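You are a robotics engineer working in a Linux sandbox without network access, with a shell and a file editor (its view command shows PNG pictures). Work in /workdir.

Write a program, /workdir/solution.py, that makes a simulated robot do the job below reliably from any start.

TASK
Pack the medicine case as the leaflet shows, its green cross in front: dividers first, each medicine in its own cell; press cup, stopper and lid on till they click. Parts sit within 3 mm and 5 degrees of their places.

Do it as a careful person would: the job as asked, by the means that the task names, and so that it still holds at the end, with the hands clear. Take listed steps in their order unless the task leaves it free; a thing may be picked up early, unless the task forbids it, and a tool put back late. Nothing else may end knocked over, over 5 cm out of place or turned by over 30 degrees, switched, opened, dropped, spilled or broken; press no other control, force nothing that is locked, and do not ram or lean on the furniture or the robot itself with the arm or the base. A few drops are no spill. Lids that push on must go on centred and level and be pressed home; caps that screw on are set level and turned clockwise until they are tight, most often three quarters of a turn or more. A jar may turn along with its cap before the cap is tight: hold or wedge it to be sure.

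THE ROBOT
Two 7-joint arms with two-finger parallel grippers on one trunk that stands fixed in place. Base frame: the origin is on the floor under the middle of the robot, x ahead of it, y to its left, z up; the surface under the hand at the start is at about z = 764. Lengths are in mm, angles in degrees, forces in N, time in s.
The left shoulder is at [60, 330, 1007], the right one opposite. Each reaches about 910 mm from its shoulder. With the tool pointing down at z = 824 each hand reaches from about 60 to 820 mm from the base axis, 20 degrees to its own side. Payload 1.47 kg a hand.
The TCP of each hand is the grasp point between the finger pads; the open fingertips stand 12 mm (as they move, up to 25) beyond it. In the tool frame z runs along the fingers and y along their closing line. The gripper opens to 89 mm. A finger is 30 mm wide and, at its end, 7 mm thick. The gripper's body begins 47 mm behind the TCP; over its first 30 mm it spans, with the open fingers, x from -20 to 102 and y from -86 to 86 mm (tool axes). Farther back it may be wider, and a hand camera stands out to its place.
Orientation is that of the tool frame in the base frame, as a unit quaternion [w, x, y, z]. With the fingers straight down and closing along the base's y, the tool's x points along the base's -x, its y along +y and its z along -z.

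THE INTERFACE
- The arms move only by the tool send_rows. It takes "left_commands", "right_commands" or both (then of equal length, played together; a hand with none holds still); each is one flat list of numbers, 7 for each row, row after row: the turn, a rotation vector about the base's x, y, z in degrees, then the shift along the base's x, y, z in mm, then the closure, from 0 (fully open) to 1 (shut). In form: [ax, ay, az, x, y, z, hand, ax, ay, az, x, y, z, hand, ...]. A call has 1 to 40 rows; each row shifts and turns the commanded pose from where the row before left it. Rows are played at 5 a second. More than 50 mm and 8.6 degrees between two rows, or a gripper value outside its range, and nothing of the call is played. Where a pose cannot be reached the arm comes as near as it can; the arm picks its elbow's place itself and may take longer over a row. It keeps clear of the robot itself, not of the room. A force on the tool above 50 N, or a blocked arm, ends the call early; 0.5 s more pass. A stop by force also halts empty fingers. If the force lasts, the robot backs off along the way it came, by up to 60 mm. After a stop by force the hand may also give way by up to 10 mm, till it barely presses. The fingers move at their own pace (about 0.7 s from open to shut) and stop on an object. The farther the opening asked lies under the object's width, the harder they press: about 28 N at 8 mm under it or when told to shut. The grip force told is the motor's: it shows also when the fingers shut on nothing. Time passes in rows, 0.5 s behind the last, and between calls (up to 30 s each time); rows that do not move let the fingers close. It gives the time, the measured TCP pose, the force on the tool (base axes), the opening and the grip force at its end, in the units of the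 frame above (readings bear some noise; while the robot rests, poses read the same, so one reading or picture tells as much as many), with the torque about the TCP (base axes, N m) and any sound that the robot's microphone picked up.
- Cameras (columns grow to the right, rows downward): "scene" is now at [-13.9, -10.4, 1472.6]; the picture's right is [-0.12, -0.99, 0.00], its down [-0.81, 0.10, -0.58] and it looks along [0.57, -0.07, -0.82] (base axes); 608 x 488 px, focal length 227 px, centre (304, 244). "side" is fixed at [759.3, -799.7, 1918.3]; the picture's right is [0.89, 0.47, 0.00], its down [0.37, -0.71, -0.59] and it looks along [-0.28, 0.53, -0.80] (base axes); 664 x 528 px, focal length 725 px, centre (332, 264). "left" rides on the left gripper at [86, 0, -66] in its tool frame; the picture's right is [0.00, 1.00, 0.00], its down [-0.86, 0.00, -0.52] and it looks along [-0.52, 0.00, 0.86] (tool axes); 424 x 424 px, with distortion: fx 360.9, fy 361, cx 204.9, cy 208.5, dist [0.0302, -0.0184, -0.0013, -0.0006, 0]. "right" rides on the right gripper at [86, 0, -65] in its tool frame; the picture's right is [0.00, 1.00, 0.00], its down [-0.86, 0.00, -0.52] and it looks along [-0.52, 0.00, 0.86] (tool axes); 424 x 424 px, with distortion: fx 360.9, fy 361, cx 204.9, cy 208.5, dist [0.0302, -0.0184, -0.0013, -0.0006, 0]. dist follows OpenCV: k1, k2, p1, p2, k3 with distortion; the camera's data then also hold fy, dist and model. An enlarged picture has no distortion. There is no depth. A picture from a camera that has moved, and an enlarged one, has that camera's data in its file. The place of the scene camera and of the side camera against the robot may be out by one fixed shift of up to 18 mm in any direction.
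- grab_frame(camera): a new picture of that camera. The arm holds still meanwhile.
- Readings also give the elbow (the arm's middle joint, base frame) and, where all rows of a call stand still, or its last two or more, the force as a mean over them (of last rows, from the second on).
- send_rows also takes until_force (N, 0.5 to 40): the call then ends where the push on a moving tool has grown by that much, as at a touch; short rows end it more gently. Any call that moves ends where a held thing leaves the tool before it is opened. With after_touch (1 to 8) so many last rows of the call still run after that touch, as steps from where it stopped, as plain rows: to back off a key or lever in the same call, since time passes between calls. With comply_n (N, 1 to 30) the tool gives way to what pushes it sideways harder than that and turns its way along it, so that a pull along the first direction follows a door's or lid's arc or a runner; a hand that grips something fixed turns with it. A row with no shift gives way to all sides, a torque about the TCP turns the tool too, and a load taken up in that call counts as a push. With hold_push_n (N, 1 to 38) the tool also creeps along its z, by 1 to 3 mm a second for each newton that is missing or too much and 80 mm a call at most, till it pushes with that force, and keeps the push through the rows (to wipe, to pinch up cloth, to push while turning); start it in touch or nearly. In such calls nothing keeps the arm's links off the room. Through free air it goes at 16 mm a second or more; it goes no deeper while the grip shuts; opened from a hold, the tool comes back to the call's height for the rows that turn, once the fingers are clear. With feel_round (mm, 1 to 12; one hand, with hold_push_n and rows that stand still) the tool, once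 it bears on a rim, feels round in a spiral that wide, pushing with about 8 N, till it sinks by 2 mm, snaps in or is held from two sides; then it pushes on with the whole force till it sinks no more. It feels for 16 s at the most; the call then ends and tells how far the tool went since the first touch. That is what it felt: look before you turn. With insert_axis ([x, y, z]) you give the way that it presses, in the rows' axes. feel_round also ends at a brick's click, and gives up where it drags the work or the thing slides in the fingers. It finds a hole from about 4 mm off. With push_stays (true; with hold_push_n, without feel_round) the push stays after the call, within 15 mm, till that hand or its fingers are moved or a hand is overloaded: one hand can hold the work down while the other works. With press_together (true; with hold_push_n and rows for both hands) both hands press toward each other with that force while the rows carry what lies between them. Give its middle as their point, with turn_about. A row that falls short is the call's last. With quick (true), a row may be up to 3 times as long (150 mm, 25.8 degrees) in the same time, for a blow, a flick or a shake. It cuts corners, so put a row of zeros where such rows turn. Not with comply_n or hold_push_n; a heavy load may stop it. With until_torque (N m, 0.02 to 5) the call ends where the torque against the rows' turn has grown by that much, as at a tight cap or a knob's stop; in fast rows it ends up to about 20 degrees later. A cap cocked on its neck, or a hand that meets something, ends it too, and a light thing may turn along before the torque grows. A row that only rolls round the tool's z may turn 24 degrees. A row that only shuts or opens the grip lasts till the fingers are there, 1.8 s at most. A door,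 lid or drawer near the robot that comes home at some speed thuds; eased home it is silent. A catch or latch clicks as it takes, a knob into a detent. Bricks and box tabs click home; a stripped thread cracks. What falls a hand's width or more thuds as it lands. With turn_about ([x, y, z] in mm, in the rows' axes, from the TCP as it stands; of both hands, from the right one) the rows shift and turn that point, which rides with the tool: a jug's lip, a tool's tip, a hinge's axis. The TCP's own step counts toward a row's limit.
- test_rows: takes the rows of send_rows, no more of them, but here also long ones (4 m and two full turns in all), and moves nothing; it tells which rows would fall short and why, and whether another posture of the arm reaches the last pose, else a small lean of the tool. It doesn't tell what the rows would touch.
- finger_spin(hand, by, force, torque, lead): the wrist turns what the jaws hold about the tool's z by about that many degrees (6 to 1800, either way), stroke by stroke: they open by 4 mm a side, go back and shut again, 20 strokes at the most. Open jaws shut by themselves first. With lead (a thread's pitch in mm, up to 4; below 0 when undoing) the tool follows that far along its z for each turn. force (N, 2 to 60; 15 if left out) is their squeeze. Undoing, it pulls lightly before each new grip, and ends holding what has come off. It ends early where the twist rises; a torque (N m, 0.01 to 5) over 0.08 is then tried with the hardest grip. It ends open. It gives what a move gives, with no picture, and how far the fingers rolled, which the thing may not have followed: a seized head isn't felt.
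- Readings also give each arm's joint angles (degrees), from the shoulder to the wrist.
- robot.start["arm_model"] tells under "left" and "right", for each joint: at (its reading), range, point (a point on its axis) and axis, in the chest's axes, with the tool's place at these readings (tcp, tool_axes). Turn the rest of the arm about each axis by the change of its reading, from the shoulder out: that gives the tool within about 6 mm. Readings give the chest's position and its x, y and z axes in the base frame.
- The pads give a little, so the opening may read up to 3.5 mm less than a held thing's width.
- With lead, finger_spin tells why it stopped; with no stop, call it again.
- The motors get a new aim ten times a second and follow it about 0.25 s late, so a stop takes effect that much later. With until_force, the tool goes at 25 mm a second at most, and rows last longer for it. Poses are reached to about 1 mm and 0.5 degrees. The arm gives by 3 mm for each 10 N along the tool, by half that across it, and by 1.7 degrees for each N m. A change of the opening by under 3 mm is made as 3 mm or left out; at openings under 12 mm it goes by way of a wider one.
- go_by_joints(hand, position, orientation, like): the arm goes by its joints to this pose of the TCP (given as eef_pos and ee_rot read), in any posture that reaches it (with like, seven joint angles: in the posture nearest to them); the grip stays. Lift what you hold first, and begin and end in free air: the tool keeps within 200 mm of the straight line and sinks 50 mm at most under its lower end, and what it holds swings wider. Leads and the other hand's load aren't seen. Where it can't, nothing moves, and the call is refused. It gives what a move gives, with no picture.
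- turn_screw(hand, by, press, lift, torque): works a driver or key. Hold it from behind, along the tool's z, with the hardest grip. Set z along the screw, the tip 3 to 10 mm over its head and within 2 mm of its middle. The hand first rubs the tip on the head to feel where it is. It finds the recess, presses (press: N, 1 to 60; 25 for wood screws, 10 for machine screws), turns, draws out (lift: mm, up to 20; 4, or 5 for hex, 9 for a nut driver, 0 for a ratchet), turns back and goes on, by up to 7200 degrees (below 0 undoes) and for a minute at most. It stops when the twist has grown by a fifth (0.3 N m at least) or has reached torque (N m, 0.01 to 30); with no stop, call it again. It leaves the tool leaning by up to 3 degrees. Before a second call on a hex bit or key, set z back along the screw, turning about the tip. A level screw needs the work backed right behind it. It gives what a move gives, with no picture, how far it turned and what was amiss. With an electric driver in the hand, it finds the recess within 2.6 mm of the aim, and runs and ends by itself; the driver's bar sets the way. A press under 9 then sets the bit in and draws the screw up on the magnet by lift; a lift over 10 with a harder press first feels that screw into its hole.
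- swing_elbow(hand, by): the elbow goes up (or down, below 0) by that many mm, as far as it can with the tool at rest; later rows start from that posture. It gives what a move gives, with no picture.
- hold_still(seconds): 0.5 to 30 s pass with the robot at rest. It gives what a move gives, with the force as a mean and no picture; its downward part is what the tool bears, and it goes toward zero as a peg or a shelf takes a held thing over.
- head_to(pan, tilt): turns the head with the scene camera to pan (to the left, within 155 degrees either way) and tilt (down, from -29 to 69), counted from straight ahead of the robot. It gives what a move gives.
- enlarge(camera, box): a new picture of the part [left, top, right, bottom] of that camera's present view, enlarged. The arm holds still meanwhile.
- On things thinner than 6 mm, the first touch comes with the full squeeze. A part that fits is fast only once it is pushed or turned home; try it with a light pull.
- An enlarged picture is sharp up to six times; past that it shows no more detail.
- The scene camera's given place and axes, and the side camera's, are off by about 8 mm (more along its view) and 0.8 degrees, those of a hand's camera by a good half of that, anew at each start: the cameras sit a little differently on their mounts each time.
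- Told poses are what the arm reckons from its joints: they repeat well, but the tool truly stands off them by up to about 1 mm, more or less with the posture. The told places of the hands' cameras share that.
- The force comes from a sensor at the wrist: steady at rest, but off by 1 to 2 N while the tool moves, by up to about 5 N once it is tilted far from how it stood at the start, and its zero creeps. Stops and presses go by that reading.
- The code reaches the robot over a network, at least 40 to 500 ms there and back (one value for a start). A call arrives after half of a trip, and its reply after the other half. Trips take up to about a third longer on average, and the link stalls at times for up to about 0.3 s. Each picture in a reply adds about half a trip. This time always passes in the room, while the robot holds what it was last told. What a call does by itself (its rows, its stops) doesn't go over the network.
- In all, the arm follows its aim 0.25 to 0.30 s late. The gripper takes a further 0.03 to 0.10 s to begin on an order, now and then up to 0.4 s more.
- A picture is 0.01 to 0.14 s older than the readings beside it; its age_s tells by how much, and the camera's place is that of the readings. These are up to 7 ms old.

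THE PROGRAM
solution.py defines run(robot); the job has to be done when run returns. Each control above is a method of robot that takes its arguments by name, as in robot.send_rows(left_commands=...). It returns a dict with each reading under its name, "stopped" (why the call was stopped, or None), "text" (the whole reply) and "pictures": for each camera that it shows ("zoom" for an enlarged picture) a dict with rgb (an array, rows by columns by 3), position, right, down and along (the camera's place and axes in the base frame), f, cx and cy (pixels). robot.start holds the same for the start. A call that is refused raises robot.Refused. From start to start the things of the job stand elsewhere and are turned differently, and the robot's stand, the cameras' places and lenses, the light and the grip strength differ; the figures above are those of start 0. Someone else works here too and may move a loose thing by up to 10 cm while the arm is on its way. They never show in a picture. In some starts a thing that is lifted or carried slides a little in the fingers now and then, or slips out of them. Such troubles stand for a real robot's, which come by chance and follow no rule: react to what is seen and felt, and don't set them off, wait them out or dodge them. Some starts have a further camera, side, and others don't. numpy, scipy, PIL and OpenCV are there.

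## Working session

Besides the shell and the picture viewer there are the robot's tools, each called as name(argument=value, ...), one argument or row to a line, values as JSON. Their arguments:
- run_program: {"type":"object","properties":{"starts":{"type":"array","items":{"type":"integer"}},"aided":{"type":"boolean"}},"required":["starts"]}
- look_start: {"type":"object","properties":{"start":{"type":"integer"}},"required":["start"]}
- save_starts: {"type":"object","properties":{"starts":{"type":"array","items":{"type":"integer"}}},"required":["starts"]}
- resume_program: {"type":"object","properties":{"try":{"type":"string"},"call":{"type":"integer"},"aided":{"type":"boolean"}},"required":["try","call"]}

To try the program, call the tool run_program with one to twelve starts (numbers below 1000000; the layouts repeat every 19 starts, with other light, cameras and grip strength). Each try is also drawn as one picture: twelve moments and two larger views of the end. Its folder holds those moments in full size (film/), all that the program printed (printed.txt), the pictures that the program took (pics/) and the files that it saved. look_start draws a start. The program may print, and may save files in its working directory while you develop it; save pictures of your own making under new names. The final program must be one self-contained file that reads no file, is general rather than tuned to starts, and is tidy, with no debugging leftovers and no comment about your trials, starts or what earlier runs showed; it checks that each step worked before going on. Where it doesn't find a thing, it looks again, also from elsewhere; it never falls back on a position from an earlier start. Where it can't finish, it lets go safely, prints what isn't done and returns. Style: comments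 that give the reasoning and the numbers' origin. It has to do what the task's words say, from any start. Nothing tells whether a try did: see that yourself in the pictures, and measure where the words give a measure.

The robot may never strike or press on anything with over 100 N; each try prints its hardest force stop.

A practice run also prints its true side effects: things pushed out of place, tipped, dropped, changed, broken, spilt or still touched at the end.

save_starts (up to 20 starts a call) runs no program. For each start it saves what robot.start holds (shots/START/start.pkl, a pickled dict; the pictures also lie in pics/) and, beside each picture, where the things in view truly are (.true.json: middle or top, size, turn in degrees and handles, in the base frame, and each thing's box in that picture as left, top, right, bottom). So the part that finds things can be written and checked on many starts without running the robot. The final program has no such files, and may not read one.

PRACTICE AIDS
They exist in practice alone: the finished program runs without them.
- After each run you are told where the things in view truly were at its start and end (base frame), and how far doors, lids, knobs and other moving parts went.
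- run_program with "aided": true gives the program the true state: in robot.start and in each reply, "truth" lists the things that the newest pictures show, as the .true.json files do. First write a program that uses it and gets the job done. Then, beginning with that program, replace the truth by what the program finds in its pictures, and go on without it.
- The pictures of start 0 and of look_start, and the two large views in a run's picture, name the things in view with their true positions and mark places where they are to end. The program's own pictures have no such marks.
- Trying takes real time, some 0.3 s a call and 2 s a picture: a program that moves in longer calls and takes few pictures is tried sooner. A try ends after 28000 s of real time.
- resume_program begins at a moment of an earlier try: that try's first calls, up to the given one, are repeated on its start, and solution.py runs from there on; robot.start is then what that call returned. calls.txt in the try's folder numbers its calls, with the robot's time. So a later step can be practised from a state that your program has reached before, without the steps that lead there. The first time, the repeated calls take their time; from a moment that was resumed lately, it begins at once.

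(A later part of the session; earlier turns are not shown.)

run_program(
  starts=[76,58,60,62,63,64,66,67,69,71,73,74],
  aided=true,
)

```text
start 76: the program ran to its end; ended at 1183 s after 657 calls; force stops 0; side effects: side panel was pushed out of place; side panel was pushed out of place; basket was pushed out of place; picture: runs/017_start76/film.png
truly, at the start (base frame, mm): long divider middle [535.0, 300.0, 789.0], turned -90.0 degrees; short divider middle [370.0, 220.0, 789.0], turned -90.0 degrees; short divider middle [415.0, 220.0, 789.0], turned -90.0 degrees; short divider middle [460.0, 220.0, 789.0], turned -90.0 degrees; cough syrup bottle middle [435.0, -334.0, 809.0], turned 59.0 degrees; gauze roll middle [329.0, -218.0, 803.0], turned 16.0 degrees; tablet tube middle [271.0, -287.0, 782.0], turned -90.0 degrees; plaster carton middle [398.0, -154.0, 804.0], turned -71.0 degrees; eye drop bottle middle [339.0, -108.0, 805.0], turned -80.0 degrees; saline carton middle [503.0, -386.0, 804.0], turned -167.0 degrees; lotion bottle middle [363.0, -474.0, 784.0], turned 180.0 degrees; balm jar middle [429.0, -223.0, 802.0], turned -107.0 degrees; dosing cup middle [736.0, -257.0, 774.0], turned 136.0 degrees; tube stopper middle [552.0, -282.0, 782.0], turned 141.0 degrees; case lid middle [585.0, 10.0, 814.0], turned -90.0 degrees; medicine case middle [430.0, 10.0, 792.0], turned -90.0 degrees
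truly, at the end (base frame, mm): long divider middle [430.0, 9.0, 793.0], turned -90.0 degrees; short divider middle [430.0, 9.0, 793.0], turned -180.0 degrees; short divider middle [430.0, 60.0, 793.0], turned -180.0 degrees; short divider middle [431.0, -41.0, 793.0], turned -180.0 degrees; cough syrup bottle middle [457.0, 87.0, 813.0], turned 15.0 degrees; gauze roll middle [457.0, 35.0, 807.0], turned 166.0 degrees; tablet tube middle [458.0, -16.0, 805.0], turned 33.0 degrees; plaster carton middle [458.0, -66.0, 808.0], turned -90.0 degrees; eye drop bottle middle [339.0, -108.0, 805.0], turned -80.0 degrees; saline carton middle [503.0, -386.0, 804.0], turned -167.0 degrees; lotion bottle middle [363.0, -474.0, 784.0], turned 180.0 degrees; balm jar middle [429.0, -223.0, 802.0], turned -107.0 degrees; dosing cup middle [457.0, 87.0, 843.0], turned 138.0 degrees; tube stopper middle [458.0, -16.0, 836.0], turned 96.0 degrees; case lid middle [585.0, 10.0, 814.0], turned -90.0 degrees
truly, parts that move: right tool box catch turns from 0 (shut) to 100 (open) degrees: 0 at the start, 0 to 0 on the way, 0 at the end
long divider: there is no way to take the long divider
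tablet tube: there is no clear way for the left arm
tablet tube: there is no clear way for the left arm
tablet tube: the fingers did not get hold of the tablet tube
tablet tube: the fingers did not get hold of the tablet tube
tablet tube: the tablet tube does not go in
balm: the right camera has no place to look from
balm: the right camera has no place to look from
balm: the right camera has no place to look from
balm: the right camera has no place to look from
balm: the right camera has no place to look from
balm: the right camera has no place to look from
balm: the right camera has no place to look from
balm: the right camera has no place to look from
balm: the right camera has no place to look from
balm: the right camera has no place to look from
balm: the right camera has no place to look from
balm: the right camera has no place to look from
balm: the right camera has no place to look from
balm: the right camera has no place to look from
balm: the right camera has no place to look from
balm: the right camera has no place to look from
Stopped: the balm could not be packed. Not done: balm, lotion, saline, eye drops, lid
wall 2486 s, cpu 240 s, 657 calls, 188 pictures

start 58: the program ran to its end; ended at 1176 s after 722 calls; force stops 0; side effects: side panel was pushed out of place; basket was pushed out of place; side panel was pushed out of place; basket was pushed out of place; picture: runs/017_start58/film.png
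truly, at the start (base frame, mm): long divider middle [585.0, 200.0, 789.0], turned -90.0 degrees; short divider middle [420.0, 120.0, 789.0], turned -90.0 degrees; short divider middle [465.0, 120.0, 789.0], turned -90.0 degrees; short divider middle [510.0, 120.0, 789.0], turned -90.0 degrees; cough syrup bottle middle [501.0, -508.0, 809.0], turned 83.0 degrees; gauze roll middle [376.0, -309.0, 803.0], turned 67.0 degrees; tablet tube middle [374.0, -184.0, 801.0], turned 54.0 degrees; plaster carton middle [380.0, -505.0, 804.0], turned -43.0 degrees; eye drop bottle middle [654.0, -492.0, 805.0], turned 142.0 degrees; saline carton middle [356.0, -385.0, 801.0], turned 63.0 degrees; lotion bottle middle [531.0, -431.0, 810.0], turned 2.0 degrees; balm jar middle [538.0, -245.0, 802.0], turned 8.0 degrees; dosing cup middle [601.0, -294.0, 782.0], turned 26.0 degrees; tube stopper middle [708.0, -242.0, 779.0], turned -36.0 degrees; case lid middle [635.0, -90.0, 814.0], turned -90.0 degrees; medicine case middle [480.0, -90.0, 792.0], turned -90.0 degrees
truly, at the end (base frame, mm): long divider middle [481.0, -90.0, 793.0], turned 90.0 degrees; short divider middle [481.0, -40.0, 793.0], turned -180.0 degrees; short divider middle [481.0, -141.0, 793.0], turned -180.0 degrees; short divider middle [481.0, -90.0, 793.0], turned -179.0 degrees; cough syrup bottle middle [508.0, -13.0, 813.0], turned 38.0 degrees; gauze roll middle [508.0, -65.0, 807.0], turned -172.0 degrees; tablet tube middle [509.0, -115.0, 805.0], turned 3.0 degrees; plaster carton middle [509.0, -166.0, 808.0], turned -90.0 degrees; eye drop bottle middle [654.0, -492.0, 805.0], turned 142.0 degrees; saline carton middle [356.0, -385.0, 801.0], turned 63.0 degrees; lotion bottle middle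 [531.0, -431.0, 810.0], turned 2.0 degrees; balm jar middle [539.0, -245.0, 802.0], turned 8.0 degrees; dosing cup middle [602.0, -294.0, 782.0], turned 26.0 degrees; tube stopper middle [709.0, -242.0, 779.0], turned -37.0 degrees; case lid middle [636.0, -90.0, 814.0], turned -90.0 degrees
truly, parts that move: right tool box catch turns from 0 (shut) to 100 (open) degrees: 0 at the start, 0 to 0 on the way, 0 at the end
short divider 1: the fingers did not get hold of the short divider 1
plasters: the plasters is not where it was
stopper: the stopper could not be measured
stopper: the stopper could not be measured
stopper: the stopper could not be measured
stopper: the left camera has no place to look from
stopper: the left camera has no place to look from
stopper: the left camera has no place to look from
stopper: the left camera has no place to look from
stopper: the left camera has no place to look from
stopper: the left camera has no place to look from
stopper: the left camera has no place to look from
stopper: the left camera has no place to look from
stopper: the left camera has no place to look from
stopper: the left camera has no place to look from
stopper: the left camera has no place to look from
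stopper: the left camera has no place to look from
stopper: the left camera has no place to look from
Stopped: the stopper could not be packed. Not done: stopper, cup, balm, lotion, saline, eye drops, lid
wall 2272 s, cpu 191 s, 722 calls, 243 pictures

start 60: the program ran to its end; ended at 487 s after 169 calls; force stops 0; side effects: none; picture: runs/017_start60/film.png
truly, at the start (base frame, mm): long divider middle [685.0, 400.0, 789.0], turned -90.0 degrees; short divider middle [520.0, 320.0, 789.0], turned -90.0 degrees; short divider middle [565.0, 320.0, 789.0], turned -90.0 degrees; short divider middle [610.0, 320.0, 789.0], turned -90.0 degrees; cough syrup bottle middle [655.0, -183.0, 809.0], turned 166.0 degrees; gauze roll middle [479.0, -193.0, 803.0], turned -82.0 degrees; tablet tube middle [486.0, -22.0, 801.0], turned 127.0 degrees; plaster carton middle [500.0, -270.0, 804.0], turned 123.0 degrees; eye drop bottle middle [718.0, -295.0, 805.0], turned -169.0 degrees; saline carton middle [608.0, -278.0, 804.0], turned 42.0 degrees; lotion bottle middle [562.0, -146.0, 810.0], turned -16.0 degrees; balm jar middle [568.0, -61.0, 802.0], turned 0.0 degrees; dosing cup middle [796.0, -168.0, 782.0], turned 17.0 degrees; tube stopper middle [692.0, -92.0, 782.0], turned 166.0 degrees; case lid middle [735.0, 110.0, 814.0], turned -90.0 degrees; yellow t-shirt middle [562.0, -700.0, 786.0], its own corners (two of the hem, then the upper outer ends) [[511.0, -723.0, 767.0], [566.0, -694.0, 766.0], [594.0, -762.0, 765.0], [518.0, -585.0, 765.0]], the middle of its top edge [607.0, -665.0, 766.0], 22% lying open
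truly, at the end (base frame, mm): long divider middle [722.0, 400.0, 773.0], turned -90.0 degrees; short divider middle [520.0, 320.0, 789.0], turned -90.0 degrees; short divider middle [565.0, 320.0, 789.0], turned -90.0 degrees; short divider middle [610.0, 320.0, 789.0], turned -90.0 degrees; cough syrup bottle middle [655.0, -183.0, 809.0], turned 166.0 degrees; gauze roll middle [479.0, -193.0, 803.0], turned -82.0 degrees; tablet tube middle [486.0, -22.0, 801.0], turned 127.0 degrees; plaster carton middle [500.0, -270.0, 804.0], turned 123.0 degrees; eye drop bottle middle [718.0, -295.0, 805.0], turned -169.0 degrees; saline carton middle [608.0, -278.0, 804.0], turned 42.0 degrees; lotion bottle middle [562.0, -146.0, 810.0], turned -16.0 degrees; balm jar middle [568.0, -61.0, 802.0], turned 0.0 degrees; dosing cup middle [796.0, -168.0, 782.0], turned 17.0 degrees; tube stopper middle [692.0, -92.0, 782.0], turned 166.0 degrees; case lid middle [735.0, 110.0, 814.0], turned -90.0 degrees; yellow t-shirt middle [562.0, -700.0, 786.0], its own corners (two of the hem, then the upper outer ends) [[511.0, -723.0, 767.0], [566.0, -694.0, 766.0], [594.0, -762.0, 765.0], [518.0, -585.0, 765.0]], the middle of its top edge [607.0, -665.0, 766.0], 22% lying open
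truly, parts that move: right tool box catch turns from 0 (shut) to 100 (open) degrees: 0 at the start, 0 to 0 on the way, 0 at the end
long divider: the left arm stopped: stopped in row 4 (left hand): the held thing left the tool; the commanded pose is now the measured one
long divider: there is no way to take the long divider
long divider: there is no way to take the long divider
long divider: there is no way to take the long divider
long divider: there is no way to take the long divider
long divider: there is no way to take the long divider
long divider: there is no way to take the long divider
long divider: there is no way to take the long divider
long divider: there is no way to take the long divider
long divider: there is no way to take the long divider
long divider: there is no way to take the long divider
long divider: there is no way to take the long divider
long divider: there is no way to take the long divider
long divider: there is no way to take the long divider
long divider: there is no way to take the long divider
long divider: there is no way to take the long divider
Stopped: the long divider could not be packed. Not done: long divider, short divider 1, short divider 2, short divider 3, plasters, tablet tube, gauze, syrup, stopper, cup, balm, lotion, saline, eye drops, lid
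wall 1089 s, cpu 287 s, 169 calls, 55 pictures

start 62: the program ran to its end; ended at 1594 s after 876 calls; force stops 0; side effects: screwdriver on the floor; basket was pushed out of place; screwdriver was pushed out of place; side panel was pushed out of place; side panel was pushed out of place; picture: runs/017_start62/film.png
truly, at the start (base frame, mm): long divider middle [535.0, 200.0, 789.0], turned -90.0 degrees; short divider middle [370.0, 120.0, 789.0], turned -90.0 degrees; short divider middle [415.0, 120.0, 789.0], turned -90.0 degrees; short divider middle [460.0, 120.0, 789.0], turned -90.0 degrees; cough syrup bottle middle [448.0, -507.0, 809.0], turned 171.0 degrees; gauze roll middle [333.0, -382.0, 803.0], turned 43.0 degrees; tablet tube middle [485.0, -395.0, 801.0], turned -90.0 degrees; plaster carton middle [308.0, -213.0, 802.0], turned -117.0 degrees; eye drop bottle middle [357.0, -443.0, 805.0], turned -69.0 degrees; saline carton middle [424.0, -254.0, 804.0], turned -176.0 degrees; lotion bottle middle [348.0, -575.0, 784.0], turned 3.0 degrees; balm jar middle [334.0, -276.0, 802.0], turned -113.0 degrees; dosing cup middle [552.0, -348.0, 782.0], turned 1.0 degrees; tube stopper middle [657.0, -383.0, 780.0], turned -80.0 degrees; case lid middle [585.0, -90.0, 814.0], turned -90.0 degrees; medicine board middle [485.0, -90.0, 774.0], turned -90.0 degrees
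truly, at the end (base frame, mm): long divider middle [430.0, -91.0, 793.0], turned 90.0 degrees; short divider middle [431.0, -40.0, 793.0], turned 180.0 degrees; short divider middle [430.0, -91.0, 793.0], turned 180.0 degrees; short divider middle [430.0, -142.0, 793.0], turned 180.0 degrees; cough syrup bottle middle [459.0, -14.0, 813.0], turned 134.0 degrees; gauze roll middle [458.0, -67.0, 807.0], turned 177.0 degrees; tablet tube middle [458.0, -117.0, 805.0], turned -141.0 degrees; plaster carton middle [458.0, -167.0, 808.0], turned -91.0 degrees; eye drop bottle middle [357.0, -443.0, 805.0], turned -69.0 degrees; saline carton middle [424.0, -254.0, 804.0], turned -176.0 degrees; lotion bottle middle [348.0, -575.0, 784.0], turned 3.0 degrees; balm jar middle [334.0, -276.0, 802.0], turned -113.0 degrees; dosing cup middle [552.0, -348.0, 782.0], turned 1.0 degrees; tube stopper middle [657.0, -383.0, 780.0], turned -80.0 degrees; case lid middle [585.0, -90.0, 814.0], turned -90.0 degrees; white side panel middle [503.0, 629.0, 840.0], turned -74.0 degrees
truly, parts that move: right tool box catch turns from 0 (shut) to 100 (open) degrees: 0 at the start, 0 to 0 on the way, 0 at the end
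short divider 1: the short divider 1 is not where it was
stopper: the stopper could not be measured
stopper: the stopper could not be measured
stopper: the stopper could not be measured
stopper: the stopper could not be measured
stopper: the right camera has no place to look from
stopper: the right camera has no place to look from
stopper: the right camera has no place to look from
stopper: the right camera has no place to look from
stopper: the right camera has no place to look from
stopper: the right camera has no place to look from
stopper: the right camera has no place to look from
stopper: the right camera has no place to look from
stopper: the right camera has no place to look from
stopper: the right camera has no place to look from
stopper: the right camera has no place to look from
stopper: the right camera has no place to look from
Stopped: the stopper could not be packed. Not done: stopper, cup, balm, lotion, saline, eye drops, lid
wall 2956 s, cpu 253 s, 876 calls, 302 pictures

start 63: the program ran to its end; ended at 1222 s after 713 calls; force stops 0; side effects: none; picture: runs/017_start63/film.png
truly, at the start (base frame, mm): long divider middle [685.0, 350.0, 789.0], turned -90.0 degrees; short divider middle [520.0, 270.0, 789.0], turned -90.0 degrees; short divider middle [565.0, 270.0, 789.0], turned -90.0 degrees; short divider middle [610.0, 270.0, 789.0], turned -90.0 degrees; cough syrup bottle middle [574.0, -159.0, 809.0], turned 105.0 degrees; gauze roll middle [488.0, -289.0, 803.0], turned -172.0 degrees; tablet tube middle [605.0, -251.0, 801.0], turned 80.0 degrees; plaster carton middle [668.0, -115.0, 804.0], turned -113.0 degrees; eye drop bottle middle [481.0, -204.0, 805.0], turned 59.0 degrees; saline carton middle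 [458.0, -54.0, 802.0], turned 140.0 degrees; lotion bottle middle [549.0, -418.0, 784.0], turned -178.0 degrees; balm jar middle [649.0, -181.0, 802.0], turned 147.0 degrees; dosing cup middle [761.0, -204.0, 782.0], turned -8.0 degrees; tube stopper middle [772.0, -100.0, 782.0], turned -165.0 degrees; case lid middle [735.0, 60.0, 814.0], turned -90.0 degrees; yellow t-shirt middle [562.0, -750.0, 786.0], its own corners (two of the hem, then the upper outer ends) [[511.0, -773.0, 767.0], [566.0, -744.0, 766.0], [594.0, -812.0, 765.0], [518.0, -635.0, 765.0]], the middle of its top edge [607.0, -715.0, 766.0], 22% lying open
truly, at the end (base frame, mm): long divider middle [581.0, 59.0, 793.0], turned -90.0 degrees; short divider middle [581.0, 8.0, 793.0], turned -180.0 degrees; short divider middle [581.0, 59.0, 793.0], turned -180.0 degrees; short divider middle [581.0, 110.0, 793.0], turned -180.0 degrees; cough syrup bottle middle [608.0, 135.0, 813.0], turned 164.0 degrees; gauze roll middle [608.0, 85.0, 807.0], turned -98.0 degrees; tablet tube middle [609.0, 34.0, 805.0], turned 20.0 degrees; plaster carton middle [608.0, -17.0, 808.0], turned -91.0 degrees; eye drop bottle middle [554.0, 136.0, 809.0], turned 14.0 degrees; saline carton middle [555.0, 84.0, 808.0], turned 90.0 degrees; lotion bottle middle [555.0, 33.0, 814.0], turned -154.0 degrees; balm jar middle [554.0, -17.0, 806.0], turned 147.0 degrees; dosing cup middle [608.0, 135.0, 843.0], turned 9.0 degrees; tube stopper middle [609.0, 34.0, 836.0], turned -120.0 degrees; case lid middle [581.0, 59.0, 847.0], turned -90.0 degrees
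truly, parts that move: right tool box catch turns from 0 (shut) to 100 (open) degrees: 0 at the start, 0 to 0 on the way, 0 at the end
short divider 1: the short divider 1 is not where it was
short divider 1: the short divider 1 is not where it was
stopper: the fingers did not get hold of the stopper
stopper: the fingers did not get hold of the stopper
stopper: the fingers did not get hold of the stopper
stopper: the fingers did not get hold of the stopper
stopper: the fingers did not get hold of the stopper
The case is packed and shut.
wall 2458 s, cpu 189 s, 713 calls, 191 pictures

start 64: the program ran to its end; ended at 846 s after 538 calls; force stops 0; side effects: none; picture: runs/017_start64/film.png
truly, at the start (base frame, mm): long divider middle [585.0, 350.0, 789.0], turned -90.0 degrees; short divider middle [420.0, 270.0, 789.0], turned -90.0 degrees; short divider middle [465.0, 270.0, 789.0], turned -90.0 degrees; short divider middle [510.0, 270.0, 789.0], turned -90.0 degrees; cough syrup bottle middle [558.0, -319.0, 809.0], turned 67.0 degrees; gauze roll middle [386.0, -36.0, 803.0], turned -79.0 degrees; tablet tube middle [469.0, -357.0, 801.0], turned -143.0 degrees; plaster carton middle [388.0, -261.0, 804.0], turned -110.0 degrees; eye drop bottle middle [515.0, -125.0, 805.0], turned -169.0 degrees; saline carton middle [545.0, -240.0, 804.0], turned -168.0 degrees; lotion bottle middle [381.0, -114.0, 810.0], turned 30.0 degrees; balm jar middle [458.0, -279.0, 802.0], turned 82.0 degrees; dosing cup middle [706.0, -204.0, 780.0], turned -58.0 degrees; tube stopper middle [697.0, -115.0, 782.0], turned 45.0 degrees; case lid middle [635.0, 60.0, 814.0], turned -90.0 degrees; medicine case middle [480.0, 60.0, 792.0], turned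 -90.0 degrees
truly, at the end (base frame, mm): long divider middle [480.0, 59.0, 793.0], turned -90.0 degrees; short divider middle [480.0, 59.0, 793.0], turned 180.0 degrees; short divider middle [480.0, 8.0, 793.0], turned 180.0 degrees; short divider middle [481.0, 110.0, 793.0], turned 179.0 degrees; cough syrup bottle middle [508.0, 136.0, 813.0], turned 8.0 degrees; gauze roll middle [507.0, 84.0, 807.0], turned -139.0 degrees; tablet tube middle [509.0, 33.0, 805.0], turned 172.0 degrees; plaster carton middle [507.0, -17.0, 808.0], turned -91.0 degrees; eye drop bottle middle [454.0, 136.0, 809.0], turned 145.0 degrees; saline carton middle [454.0, 85.0, 808.0], turned -90.0 degrees; lotion bottle middle [453.0, 34.0, 814.0], turned 30.0 degrees; balm jar middle [453.0, -17.0, 806.0], turned 82.0 degrees; dosing cup middle [508.0, 136.0, 843.0], turned -59.0 degrees; tube stopper middle [509.0, 33.0, 836.0], turned -15.0 degrees; case lid middle [480.0, 59.0, 847.0], turned -90.0 degrees; yellow t-shirt middle [462.0, -750.0, 786.0], its own corners (two of the hem, then the upper outer ends) [[411.0, -773.0, 767.0], [466.0, -744.0, 766.0], [494.0, -812.0, 765.0], [418.0, -635.0, 765.0]], the middle of its top edge [507.0, -715.0, 766.0], 22% lying open
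truly, parts that move: right tool box catch turns from 0 (shut) to 100 (open) degrees: 0 at the start, 0 to 0 on the way, 0 at the end
long divider: there is no way to take the long divider
The case is packed and shut.
wall 1846 s, cpu 134 s, 538 calls, 163 pictures

start 66: the program ran to its end; ended at 1232 s after 628 calls; force stops 0; side effects: none; picture: runs/017_start66/film.png
truly, at the start (base frame, mm): long divider middle [585.0, 250.0, 789.0], turned -90.0 degrees; short divider middle [420.0, 170.0, 789.0], turned -90.0 degrees; short divider middle [465.0, 170.0, 789.0], turned -90.0 degrees; short divider middle [510.0, 170.0, 789.0], turned -90.0 degrees; cough syrup bottle middle [397.0, -527.0, 784.0], turned -2.0 degrees; gauze roll middle [516.0, -190.0, 803.0], turned -135.0 degrees; tablet tube middle [447.0, -236.0, 801.0], turned 114.0 degrees; plaster carton middle [471.0, -312.0, 804.0], turned -13.0 degrees; eye drop bottle middle [465.0, -425.0, 805.0], turned -114.0 degrees; saline carton middle [382.0, -154.0, 804.0], turned -161.0 degrees; lotion bottle middle [374.0, -351.0, 810.0], turned -112.0 degrees; balm jar middle [382.0, -240.0, 802.0], turned 111.0 degrees; dosing cup middle [609.0, -372.0, 782.0], turned -72.0 degrees; tube stopper middle [745.0, -327.0, 774.0], turned -46.0 degrees; case lid middle [635.0, -40.0, 814.0], turned -90.0 degrees; medicine case middle [480.0, -40.0, 792.0], turned -90.0 degrees
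truly, at the end (base frame, mm): long divider middle [477.0, -41.0, 793.0], turned -90.0 degrees; short divider middle [477.0, -41.0, 793.0], turned -180.0 degrees; short divider middle [477.0, 10.0, 793.0], turned -180.0 degrees; short divider middle [477.0, -92.0, 793.0], turned -180.0 degrees; cough syrup bottle middle [503.0, 35.0, 813.0], turned 111.0 degrees; gauze roll middle [503.0, -16.0, 807.0], turned 166.0 degrees; tablet tube middle [504.0, -66.0, 805.0], turned 54.0 degrees; plaster carton middle [505.0, -116.0, 808.0], turned 91.0 degrees; eye drop bottle middle [449.0, 35.0, 809.0], turned -144.0 degrees; saline carton middle [450.0, -15.0, 808.0], turned -90.0 degrees; lotion bottle middle [449.0, -67.0, 814.0], turned -106.0 degrees; balm jar middle [450.0, -117.0, 806.0], turned 97.0 degrees; dosing cup middle [503.0, 35.0, 843.0], turned -60.0 degrees; tube stopper middle [504.0, -66.0, 836.0], turned -105.0 degrees; case lid middle [476.0, -41.0, 847.0], turned -90.0 degrees
truly, parts that move: right tool box catch turns from 0 (shut) to 100 (open) degrees: 0 at the start, 0 to 0 on the way, 0 at the end
long divider: the fingers did not get hold of the long divider
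short divider 2: the short divider 2 is not where it was
short divider 2: the short divider 2 is not where it was
short divider 2: the fingers did not get hold of the short divider 2
syrup: the syrup is not where it was
The case is packed and shut.
wall 2511 s, cpu 197 s, 628 calls, 192 pictures

start 67: the program ran to its end; ended at 493 s after 347 calls; force stops 0; side effects: none; picture: runs/017_start67/film.png
truly, at the start (base frame, mm): long divider middle [535.0, 200.0, 789.0], turned -90.0 degrees; short divider middle [370.0, 120.0, 789.0], turned -90.0 degrees; short divider middle [415.0, 120.0, 789.0], turned -90.0 degrees; short divider middle [460.0, 120.0, 789.0], turned -90.0 degrees; cough syrup bottle middle [352.0, -273.0, 809.0], turned -52.0 degrees; gauze roll middle [337.0, -207.0, 803.0], turned -16.0 degrees; tablet tube middle [338.0, -439.0, 801.0], turned 69.0 degrees; plaster carton middle [499.0, -317.0, 804.0], turned -21.0 degrees; eye drop bottle middle [403.0, -564.0, 781.0], turned -2.0 degrees; saline carton middle [453.0, -239.0, 804.0], turned 122.0 degrees; lotion bottle middle [621.0, -493.0, 810.0], turned 27.0 degrees; balm jar middle [372.0, -346.0, 802.0], turned -38.0 degrees; dosing cup middle [685.0, -370.0, 774.0], turned -117.0 degrees; tube stopper middle [535.0, -240.0, 782.0], turned -46.0 degrees; case lid middle [585.0, -90.0, 814.0], turned -90.0 degrees; medicine case middle [430.0, -90.0, 792.0], turned -90.0 degrees
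truly, at the end (base frame, mm): long divider middle [430.0, -89.0, 793.0], turned 90.0 degrees; short divider middle [429.0, -38.0, 793.0], turned 180.0 degrees; short divider middle [430.0, -140.0, 793.0], turned 180.0 degrees; short divider middle [430.0, -89.0, 793.0], turned -180.0 degrees; cough syrup bottle middle [352.0, -273.0, 809.0], turned -52.0 degrees; gauze roll middle [337.0, -207.0, 803.0], turned -16.0 degrees; tablet tube middle [457.0, -114.0, 805.0], turned 33.0 degrees; plaster carton middle [458.0, -166.0, 808.0], turned 90.0 degrees; eye drop bottle middle [403.0, -564.0, 781.0], turned -2.0 degrees; saline carton middle [453.0, -239.0, 804.0], turned 122.0 degrees; lotion bottle middle [621.0, -493.0, 810.0], turned 27.0 degrees; balm jar middle [372.0, -346.0, 802.0], turned -38.0 degrees; dosing cup middle [685.0, -370.0, 774.0], turned -117.0 degrees; tube stopper middle [535.0, -240.0, 782.0], turned -46.0 degrees; case lid middle [585.0, -90.0, 814.0], turned -90.0 degrees
truly, parts that move: right tool box catch turns from 0 (shut) to 100 (open) degrees: 0 at the start, 0 to 0 on the way, 0 at the end
gauze: the left camera has no place to look from
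gauze: the left camera has no place to look from
gauze: the left camera has no place to look from
gauze: the left camera has no place to look from
gauze: the left camera has no place to look from
gauze: the left camera has no place to look from
gauze: the left camera has no place to look from
gauze: the left camera has no place to look from
gauze: the left camera has no place to look from
gauze: the left camera has no place to look from
gauze: the left camera has no place to look from
gauze: the left camera has no place to look from
gauze: the left camera has no place to look from
gauze: the left camera has no place to look from
gauze: the left camera has no place to look from
gauze: the left camera has no place to look from
Stopped: the gauze could not be packed. Not done: gauze, syrup, stopper, cup, balm, lotion, saline, eye drops, lid
wall 1060 s, cpu 73 s, 347 calls, 79 pictures

start 69: the program ran to its end; ended at 1416 s after 713 calls; force stops 0; side effects: side panel was pushed out of place; side panel was pushed out of place; picture: runs/017_start69/film.png
truly, at the start (base frame, mm): long divider middle [685.0, 200.0, 789.0], turned -90.0 degrees; short divider middle [520.0, 120.0, 789.0], turned -90.0 degrees; short divider middle [565.0, 120.0, 789.0], turned -90.0 degrees; short divider middle [610.0, 120.0, 789.0], turned -90.0 degrees; cough syrup bottle middle [477.0, -460.0, 809.0], turned 12.0 degrees; gauze roll middle [493.0, -381.0, 803.0], turned -1.0 degrees; tablet tube middle [635.0, -395.0, 801.0], turned -90.0 degrees; plaster carton middle [483.0, -184.0, 804.0], turned -179.0 degrees; eye drop bottle middle [621.0, -467.0, 805.0], turned 40.0 degrees; saline carton middle [652.0, -331.0, 804.0], turned -180.0 degrees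; lotion bottle middle [597.0, -265.0, 810.0], turned 175.0 degrees; balm jar middle [487.0, -276.0, 802.0], turned 175.0 degrees; dosing cup middle [786.0, -212.0, 782.0], turned 151.0 degrees; tube stopper middle [689.0, -261.0, 782.0], turned -115.0 degrees; case lid middle [738.0, -65.0, 814.0], turned -96.0 degrees; medicine case middle [580.0, -90.0, 792.0], turned -90.0 degrees
truly, at the end (base frame, mm): long divider middle [581.0, -90.0, 793.0], turned 90.0 degrees; short divider middle [581.0, -141.0, 793.0], turned -180.0 degrees; short divider middle [581.0, -91.0, 793.0], turned 180.0 degrees; short divider middle [581.0, -40.0, 793.0], turned 180.0 degrees; cough syrup bottle middle [609.0, -13.0, 813.0], turned -34.0 degrees; gauze roll middle [608.0, -64.0, 807.0], turned -61.0 degrees; tablet tube middle [609.0, -115.0, 805.0], turned -106.0 degrees; plaster carton middle [609.0, -166.0, 808.0], turned 90.0 degrees; eye drop bottle middle [554.0, -14.0, 809.0], turned 10.0 degrees; saline carton middle [554.0, -66.0, 808.0], turned -91.0 degrees; lotion bottle middle [554.0, -115.0, 814.0], turned 174.0 degrees; balm jar middle [554.0, -167.0, 806.0], turned -171.0 degrees; dosing cup middle [609.0, -13.0, 843.0], turned 90.0 degrees; tube stopper middle [609.0, -115.0, 836.0], turned 178.0 degrees; case lid middle [581.0, -90.0, 847.0], turned -90.0 degrees
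truly, parts that move: right tool box catch turns from 0 (shut) to 100 (open) degrees: 0 at the start, 0 to 0 on the way, 0 at the end
long divider: the left arm stopped: stopped in row 4 (left hand): the held thing left the tool; the commanded pose is now the measured one
plasters: the plasters could not be measured
The case is packed and shut.
wall 2735 s, cpu 190 s, 713 calls, 207 pictures

start 71: the program ran to its end; ended at 740 s after 434 calls; force stops 0; side effects: none; picture: runs/017_start71/film.png
truly, at the start (base frame, mm): long divider middle [685.0, 250.0, 789.0], turned -90.0 degrees; short divider middle [520.0, 170.0, 789.0], turned -90.0 degrees; short divider middle [565.0, 170.0, 789.0], turned -90.0 degrees; short divider middle [610.0, 170.0, 789.0], turned -90.0 degrees; cough syrup bottle middle [476.0, -283.0, 809.0], turned 140.0 degrees; gauze roll middle [562.0, -179.0, 803.0], turned -110.0 degrees; tablet tube middle [591.0, -419.0, 801.0], turned 121.0 degrees; plaster carton middle [552.0, -238.0, 804.0], turned 80.0 degrees; eye drop bottle middle [424.0, -352.0, 781.0], turned 86.0 degrees; saline carton middle [453.0, -130.0, 801.0], turned -97.0 degrees; lotion bottle middle [472.0, -436.0, 810.0], turned -106.0 degrees; balm jar middle [549.0, -347.0, 802.0], turned 60.0 degrees; dosing cup middle [808.0, -290.0, 779.0], turned -132.0 degrees; tube stopper middle [765.0, -190.0, 782.0], turned 21.0 degrees; case lid middle [735.0, -40.0, 814.0], turned -90.0 degrees; medicine case middle [580.0, -40.0, 792.0], turned -90.0 degrees
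truly, at the end (base frame, mm): long divider middle [580.0, -41.0, 793.0], turned -90.0 degrees; short divider middle [580.0, -92.0, 793.0], turned 180.0 degrees; short divider middle [580.0, -41.0, 793.0], turned 180.0 degrees; short divider middle [581.0, 10.0, 793.0], turned 180.0 degrees; cough syrup bottle middle [608.0, 35.0, 813.0], turned 80.0 degrees; gauze roll middle [608.0, -16.0, 807.0], turned -170.0 degrees; tablet tube middle [608.0, -66.0, 805.0], turned 60.0 degrees; plaster carton middle [607.0, -116.0, 808.0], turned 89.0 degrees; eye drop bottle middle [424.0, -352.0, 781.0], turned 86.0 degrees; saline carton middle [452.0, -130.0, 801.0], turned -97.0 degrees; lotion bottle middle [472.0, -436.0, 810.0], turned -106.0 degrees; balm jar middle [549.0, -347.0, 802.0], turned 60.0 degrees; dosing cup middle [608.0, 35.0, 843.0], turned -135.0 degrees; tube stopper middle [608.0, -66.0, 836.0], turned -85.0 degrees; case lid middle [735.0, -40.0, 814.0], turned -90.0 degrees
balm: the right camera has no place to look from
balm: the right camera has no place to look from
balm: the right camera has no place to look from
balm: the right camera has no place to look from
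balm: the right camera has no place to look from
balm: the right camera has no place to look from
balm: the right camera has no place to look from
balm: the right camera has no place to look from
balm: the right camera has no place to look from
balm: the right camera has no place to look from
balm: the right camera has no place to look from
balm: the right camera has no place to look from
balm: the right camera has no place to look from
balm: the right camera has no place to look from
balm: the right camera has no place to look from
balm: the right camera has no place to look from
Stopped: the balm could not be packed. Not done: balm, lotion, saline, eye drops, lid
wall 1531 s, cpu 98 s, 434 calls, 129 pictures

start 73: the program ran to its end; ended at 1287 s after 708 calls; force stops 0; side effects: none; picture: runs/017_start73/film.png
truly, at the start (base frame, mm): long divider middle [735.0, 300.0, 789.0], turned -90.0 degrees; short divider middle [570.0, 220.0, 789.0], turned -90.0 degrees; short divider middle [615.0, 220.0, 789.0], turned -90.0 degrees; short divider middle [660.0, 220.0, 789.0], turned -90.0 degrees; cough syrup bottle middle [605.0, -310.0, 809.0], turned -128.0 degrees; gauze roll middle [628.0, -164.0, 803.0], turned 86.0 degrees; tablet tube middle [526.0, -261.0, 801.0], turned -135.0 degrees; plaster carton middle [685.0, -225.0, 804.0], turned 0.0 degrees; eye drop bottle middle [607.0, -247.0, 805.0], turned 110.0 degrees; saline carton middle [685.0, -155.0, 804.0], turned 0.0 degrees; lotion bottle middle [564.0, -473.0, 784.0], turned -3.0 degrees; balm jar middle [539.0, -193.0, 802.0], turned -54.0 degrees; dosing cup middle [828.0, -151.0, 782.0], turned 164.0 degrees; tube stopper middle [748.0, -263.0, 782.0],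 turned 100.0 degrees; case lid middle [785.0, 10.0, 814.0], turned -90.0 degrees; medicine case middle [630.0, 10.0, 792.0], turned -90.0 degrees
truly, at the end (base frame, mm): long divider middle [628.0, 9.0, 793.0], turned -90.0 degrees; short divider middle [628.0, 10.0, 793.0], turned -180.0 degrees; short divider middle [629.0, -41.0, 793.0], turned -180.0 degrees; short divider middle [629.0, 60.0, 793.0], turned 180.0 degrees; cough syrup bottle middle [656.0, 86.0, 813.0], turned -82.0 degrees; gauze roll middle [656.0, 35.0, 807.0], turned 145.0 degrees; tablet tube middle [655.0, -15.0, 805.0], turned 143.0 degrees; plaster carton middle [656.0, -65.0, 808.0], turned 89.0 degrees; eye drop bottle middle [601.0, 85.0, 809.0], turned 155.0 degrees; saline carton middle [601.0, 35.0, 808.0], turned -90.0 degrees; lotion bottle middle [601.0, -16.0, 814.0], turned 147.0 degrees; balm jar middle [602.0, -67.0, 806.0], turned -54.0 degrees; dosing cup middle [656.0, 86.0, 843.0], turned 150.0 degrees; tube stopper middle [655.0, -15.0, 836.0], turned 160.0 degrees; case lid middle [628.0, 9.0, 847.0], turned -90.0 degrees
truly, parts that move: right tool box catch turns from 0 (shut) to 100 (open) degrees: 0 at the start, 0 to 0 on the way, 0 at the end
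short divider 1: the fingers did not get hold of the short divider 1
short divider 1: the fingers did not get hold of the short divider 1
short divider 1: the fingers did not get hold of the short divider 1
saline: the right arm stopped: stopped in row 3 (right hand): the held thing left the tool; the commanded pose is now the measured one
The case is packed and shut.
wall 2606 s, cpu 181 s, 708 calls, 189 pictures

start 74: the program ran to its end; ended at 1082 s after 685 calls; force stops 0; side effects: none; picture: runs/017_start74/film.png
truly, at the start (base frame, mm): long divider middle [635.0, 350.0, 789.0], turned -90.0 degrees; short divider middle [470.0, 270.0, 789.0], turned -90.0 degrees; short divider middle [515.0, 270.0, 789.0], turned -90.0 degrees; short divider middle [560.0, 270.0, 789.0], turned -90.0 degrees; cough syrup bottle middle [600.0, -352.0, 809.0], turned 72.0 degrees; gauze roll middle [429.0, -289.0, 803.0], turned 62.0 degrees; tablet tube middle [555.0, -282.0, 801.0], turned 136.0 degrees; plaster carton middle [405.0, -89.0, 801.0], turned 127.0 degrees; eye drop bottle middle [494.0, -92.0, 805.0], turned -95.0 degrees; saline carton middle [503.0, -156.0, 804.0], turned -98.0 degrees; lotion bottle middle [526.0, -417.0, 784.0], turned 178.0 degrees; balm jar middle [435.0, -164.0, 802.0], turned 51.0 degrees; dosing cup middle [749.0, -239.0, 782.0], turned 16.0 degrees; tube stopper middle [723.0, -147.0, 782.0], turned 77.0 degrees; case lid middle [685.0, 60.0, 814.0], turned -90.0 degrees; medicine case middle [530.0, 60.0, 792.0], turned -90.0 degrees
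truly, at the end (base frame, mm): long divider middle [531.0, 59.0, 793.0], turned -90.0 degrees; short divider middle [531.0, 8.0, 793.0], turned -180.0 degrees; short divider middle [531.0, 59.0, 793.0], turned -180.0 degrees; short divider middle [531.0, 109.0, 793.0], turned -180.0 degrees; cough syrup bottle middle [558.0, 135.0, 813.0], turned 125.0 degrees; gauze roll middle [559.0, 83.0, 807.0], turned 3.0 degrees; tablet tube middle [559.0, 34.0, 805.0], turned 76.0 degrees; plaster carton middle [558.0, -17.0, 808.0], turned 89.0 degrees; eye drop bottle middle [504.0, 135.0, 809.0], turned -140.0 degrees; saline carton middle [503.0, 85.0, 808.0], turned -90.0 degrees; lotion bottle middle [504.0, 33.0, 814.0], turned -116.0 degrees; balm jar middle [504.0, -17.0, 806.0], turned 52.0 degrees; dosing cup middle [558.0, 135.0, 843.0], turned 20.0 degrees; tube stopper middle [559.0, 34.0, 836.0], turned 18.0 degrees; case lid middle [531.0, 59.0, 847.0], turned -90.0 degrees
truly, parts that move: right tool box catch turns from 0 (shut) to 100 (open) degrees: 0 at the start, 0 to 0 on the way, 0 at the end
long divider: the fingers did not get hold of the long divider
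The case is packed and shut.
wall 2279 s, cpu 163 s, 685 calls, 187 pictures
```

```bash
cd /workdir; for s in 67 71 76; do echo == $s; grep -n -m1 -B12 "no place" runs/017_start$s/log.txt | cut -c1-190; done; cat t31.py
```

```text
== 67
84-c211 t355 hover tablet tube at [ 336.6 -439.8  770.9] tilt 0.0 e0.51 c0.71 s1.0
85-c214 t361 closed tablet tube False 36.1 18.1 [-0.6  0.2 -0.1  0.  -0.   0. ]
86-c222 t370 held tablet tube at [ 455.9 -116.8  864.7] tilt 0.3 e0.63 c0.78 s1.9 [ 1.2  0.6 -0.3  0.1  0.1  0.5]
87-c225 t374 held tablet tube at [ 456.  -114.3  814.5] tilt 0.1 e0.67 c0.77 s1.9 [-0.3  0.2 -0.1  0.2 -0.2  0.1]
88-c227 t381 down tablet tube 0.9 [0.1 0.  0.2] [ 0.2 -0.3  0.9  0.1 -0.1 -0.1]
89-c232 t385 inspect tablet tube at [ 456.2 -114.7  775.2] tilt 0.0 e0.60 c0.67 s1.6
90-c232 t385 off tablet tube [ 0.4 -0.   0.4] 0.1
91-c244 t406 measure gauze at [482.2 446.  785.2] tilt 90.1 e0.22 c0.24 s4.0 False
92-c244 t406 stock gauze at [178.5 396.2 772.1] tilt 12.7 e0.48 c0.53 s0.7
93-  [c247 refused] it found no way there; nothing moved
94-  [c249 refused] it found no way there; nothing moved
95-  [c251 refused] it found no way there; nothing moved
96:>> gauze: the left camera has no place to look from
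== 71
140-c375 t649 measure cup at [608.6  34.6 834.5] tilt 0.0 e0.86 c0.72 s0.8 True
141-c375 t649 off cup [ 0.1 -0.3  1.7] 0.0
142-c375 t649 off cup [ 0.1 -0.3  1.7] 0.0
143-c382 t664 press  4.3 4.2 [ 0.4 -0.3  0.  -0.1 -0.1 -0.1] [-0.5  0.5] []
144-c383 t665 press  6.3 4.0 [ 0.   0.1  0.  -0.3  0.   0. ] [0.8 0.1] []
145-c384 t667 press  10.9 3.8 [ 0.4 -0.4  0.   0.2  0.1  0. ] [-0.2  0.4] []
146-c385 t668 press  18.8 3.4 [ 0.5 -0.1  0.   0.4 -0.1  0.6] [-0.1  0. ] []
147-c386 t670 press  25.6 3.1 [ 0.1  0.4  0.  -0.1 -0.4  0. ] [ 1.1 -0.5] []
148-  [c387 heard] snap
149-c387 t672 press  31.4 2.0 [-0.1  0.1  0.   0.1  0.4 -0.4] [0.6 0.5] ['snap']
150-c395 t684 measure syrup at [608.9  34.7 776.2] tilt 0.0 e0.72 c0.86 s2.0 True
151-c395 t684 off syrup [ 0.8 -0.2  0.6] 0.1
152:>> balm: the right camera has no place to look from
== 76
210-c598 t1094 inspect cup at [458.1  86.1 834.8] tilt 0.0 e0.70 c0.72 s0.8
211-c598 t1094 off cup [-0.1 -0.3  1.9] 0.0
212-c605 t1108 measure cup at [458.3  86.1 835.3] tilt 0.0 e0.84 c0.73 s0.9 True
213-c605 t1108 off cup [-0.  -0.3  2. ] 0.0
214-c605 t1108 off cup [-0.  -0.3  2. ] 0.0
215-c609 t1118 press  3.3 4.1 [ 0.4 -0.3  0.   0.   0.   0. ] [-0.9  0.8] []
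216-c610 t1119 press  7.9 3.9 [ 0.3 -0.3  0.  -0.2 -0.3  0. ] [-0.3  0.5] []
217-c611 t1121 press  13.0 3.6 [ 0.7 -0.4  0.   0.   0.1  0. ] [-0.6  0.6] []
218-  [c612 heard] snap
219-c612 t1123 press  17.4 2.2 [ 0.5  0.   0.   0.2 -0.1  0. ] [ 0.5 -0.5] ['snap']
220-c620 t1134 measure syrup at [457.9  86.2 776.3] tilt 0.0 e0.74 c0.86 s2.0 True
221-c620 t1134 off syrup [0.8 0.7 0.7] 0.0
222:>> balm: the right camera has no place to look from
import pickle,glob,sys,numpy as np
from scipy.spatial.transform import Rotation as R
np.set_printoptions(precision=0,suppress=True,linewidth=200)
d=pickle.load(open(glob.glob('runs/%s*'%sys.argv[1])[0]+'/rec.pkl','rb')); L=d['log']; arm=sys.argv[2]
print(np.array(d['start']['arm_model'][arm]['range']).T)
for i in range(int(sys.argv[3]),int(sys.argv[4])):
    e=L[i-1]; r=e.get('reply',{})
    if e['call']=='enlarge': print(i,'pic',e['kw']['camera']); continue
    if arm+'_eef_pos' not in r: print(i,e['call'],e.get('refused')); continue
    k=e['kw']; rows=k.get(arm+'_commands'); 
    if e['call']=='send_rows' and not rows: print(i,'other arm'); continue
    w,x,y,z=r[arm+'_ee_rot']; M=R.from_quat([x,y,z,w]).as_matrix()
    print(i,e['call'],len(rows)//7 if rows else '',np.array(r[arm+'_eef_pos']),'yaw %.0f lean %.0f'%(np.degrees(np.arctan2(M[1,0],M[0,0])),np.degrees(np.arccos(-M[2,2]))),np.array(r[arm+'_joint angles']),np.array(r[arm+'_elbow']),'F',np.array(r[arm+'_wrist_force']).round(1),'w',r[arm+'_gripper_width'],'t',r['t'],(r.get('stopped') or '')[:40],[v for k_,v in r.items() if 'reach' in k_])
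```

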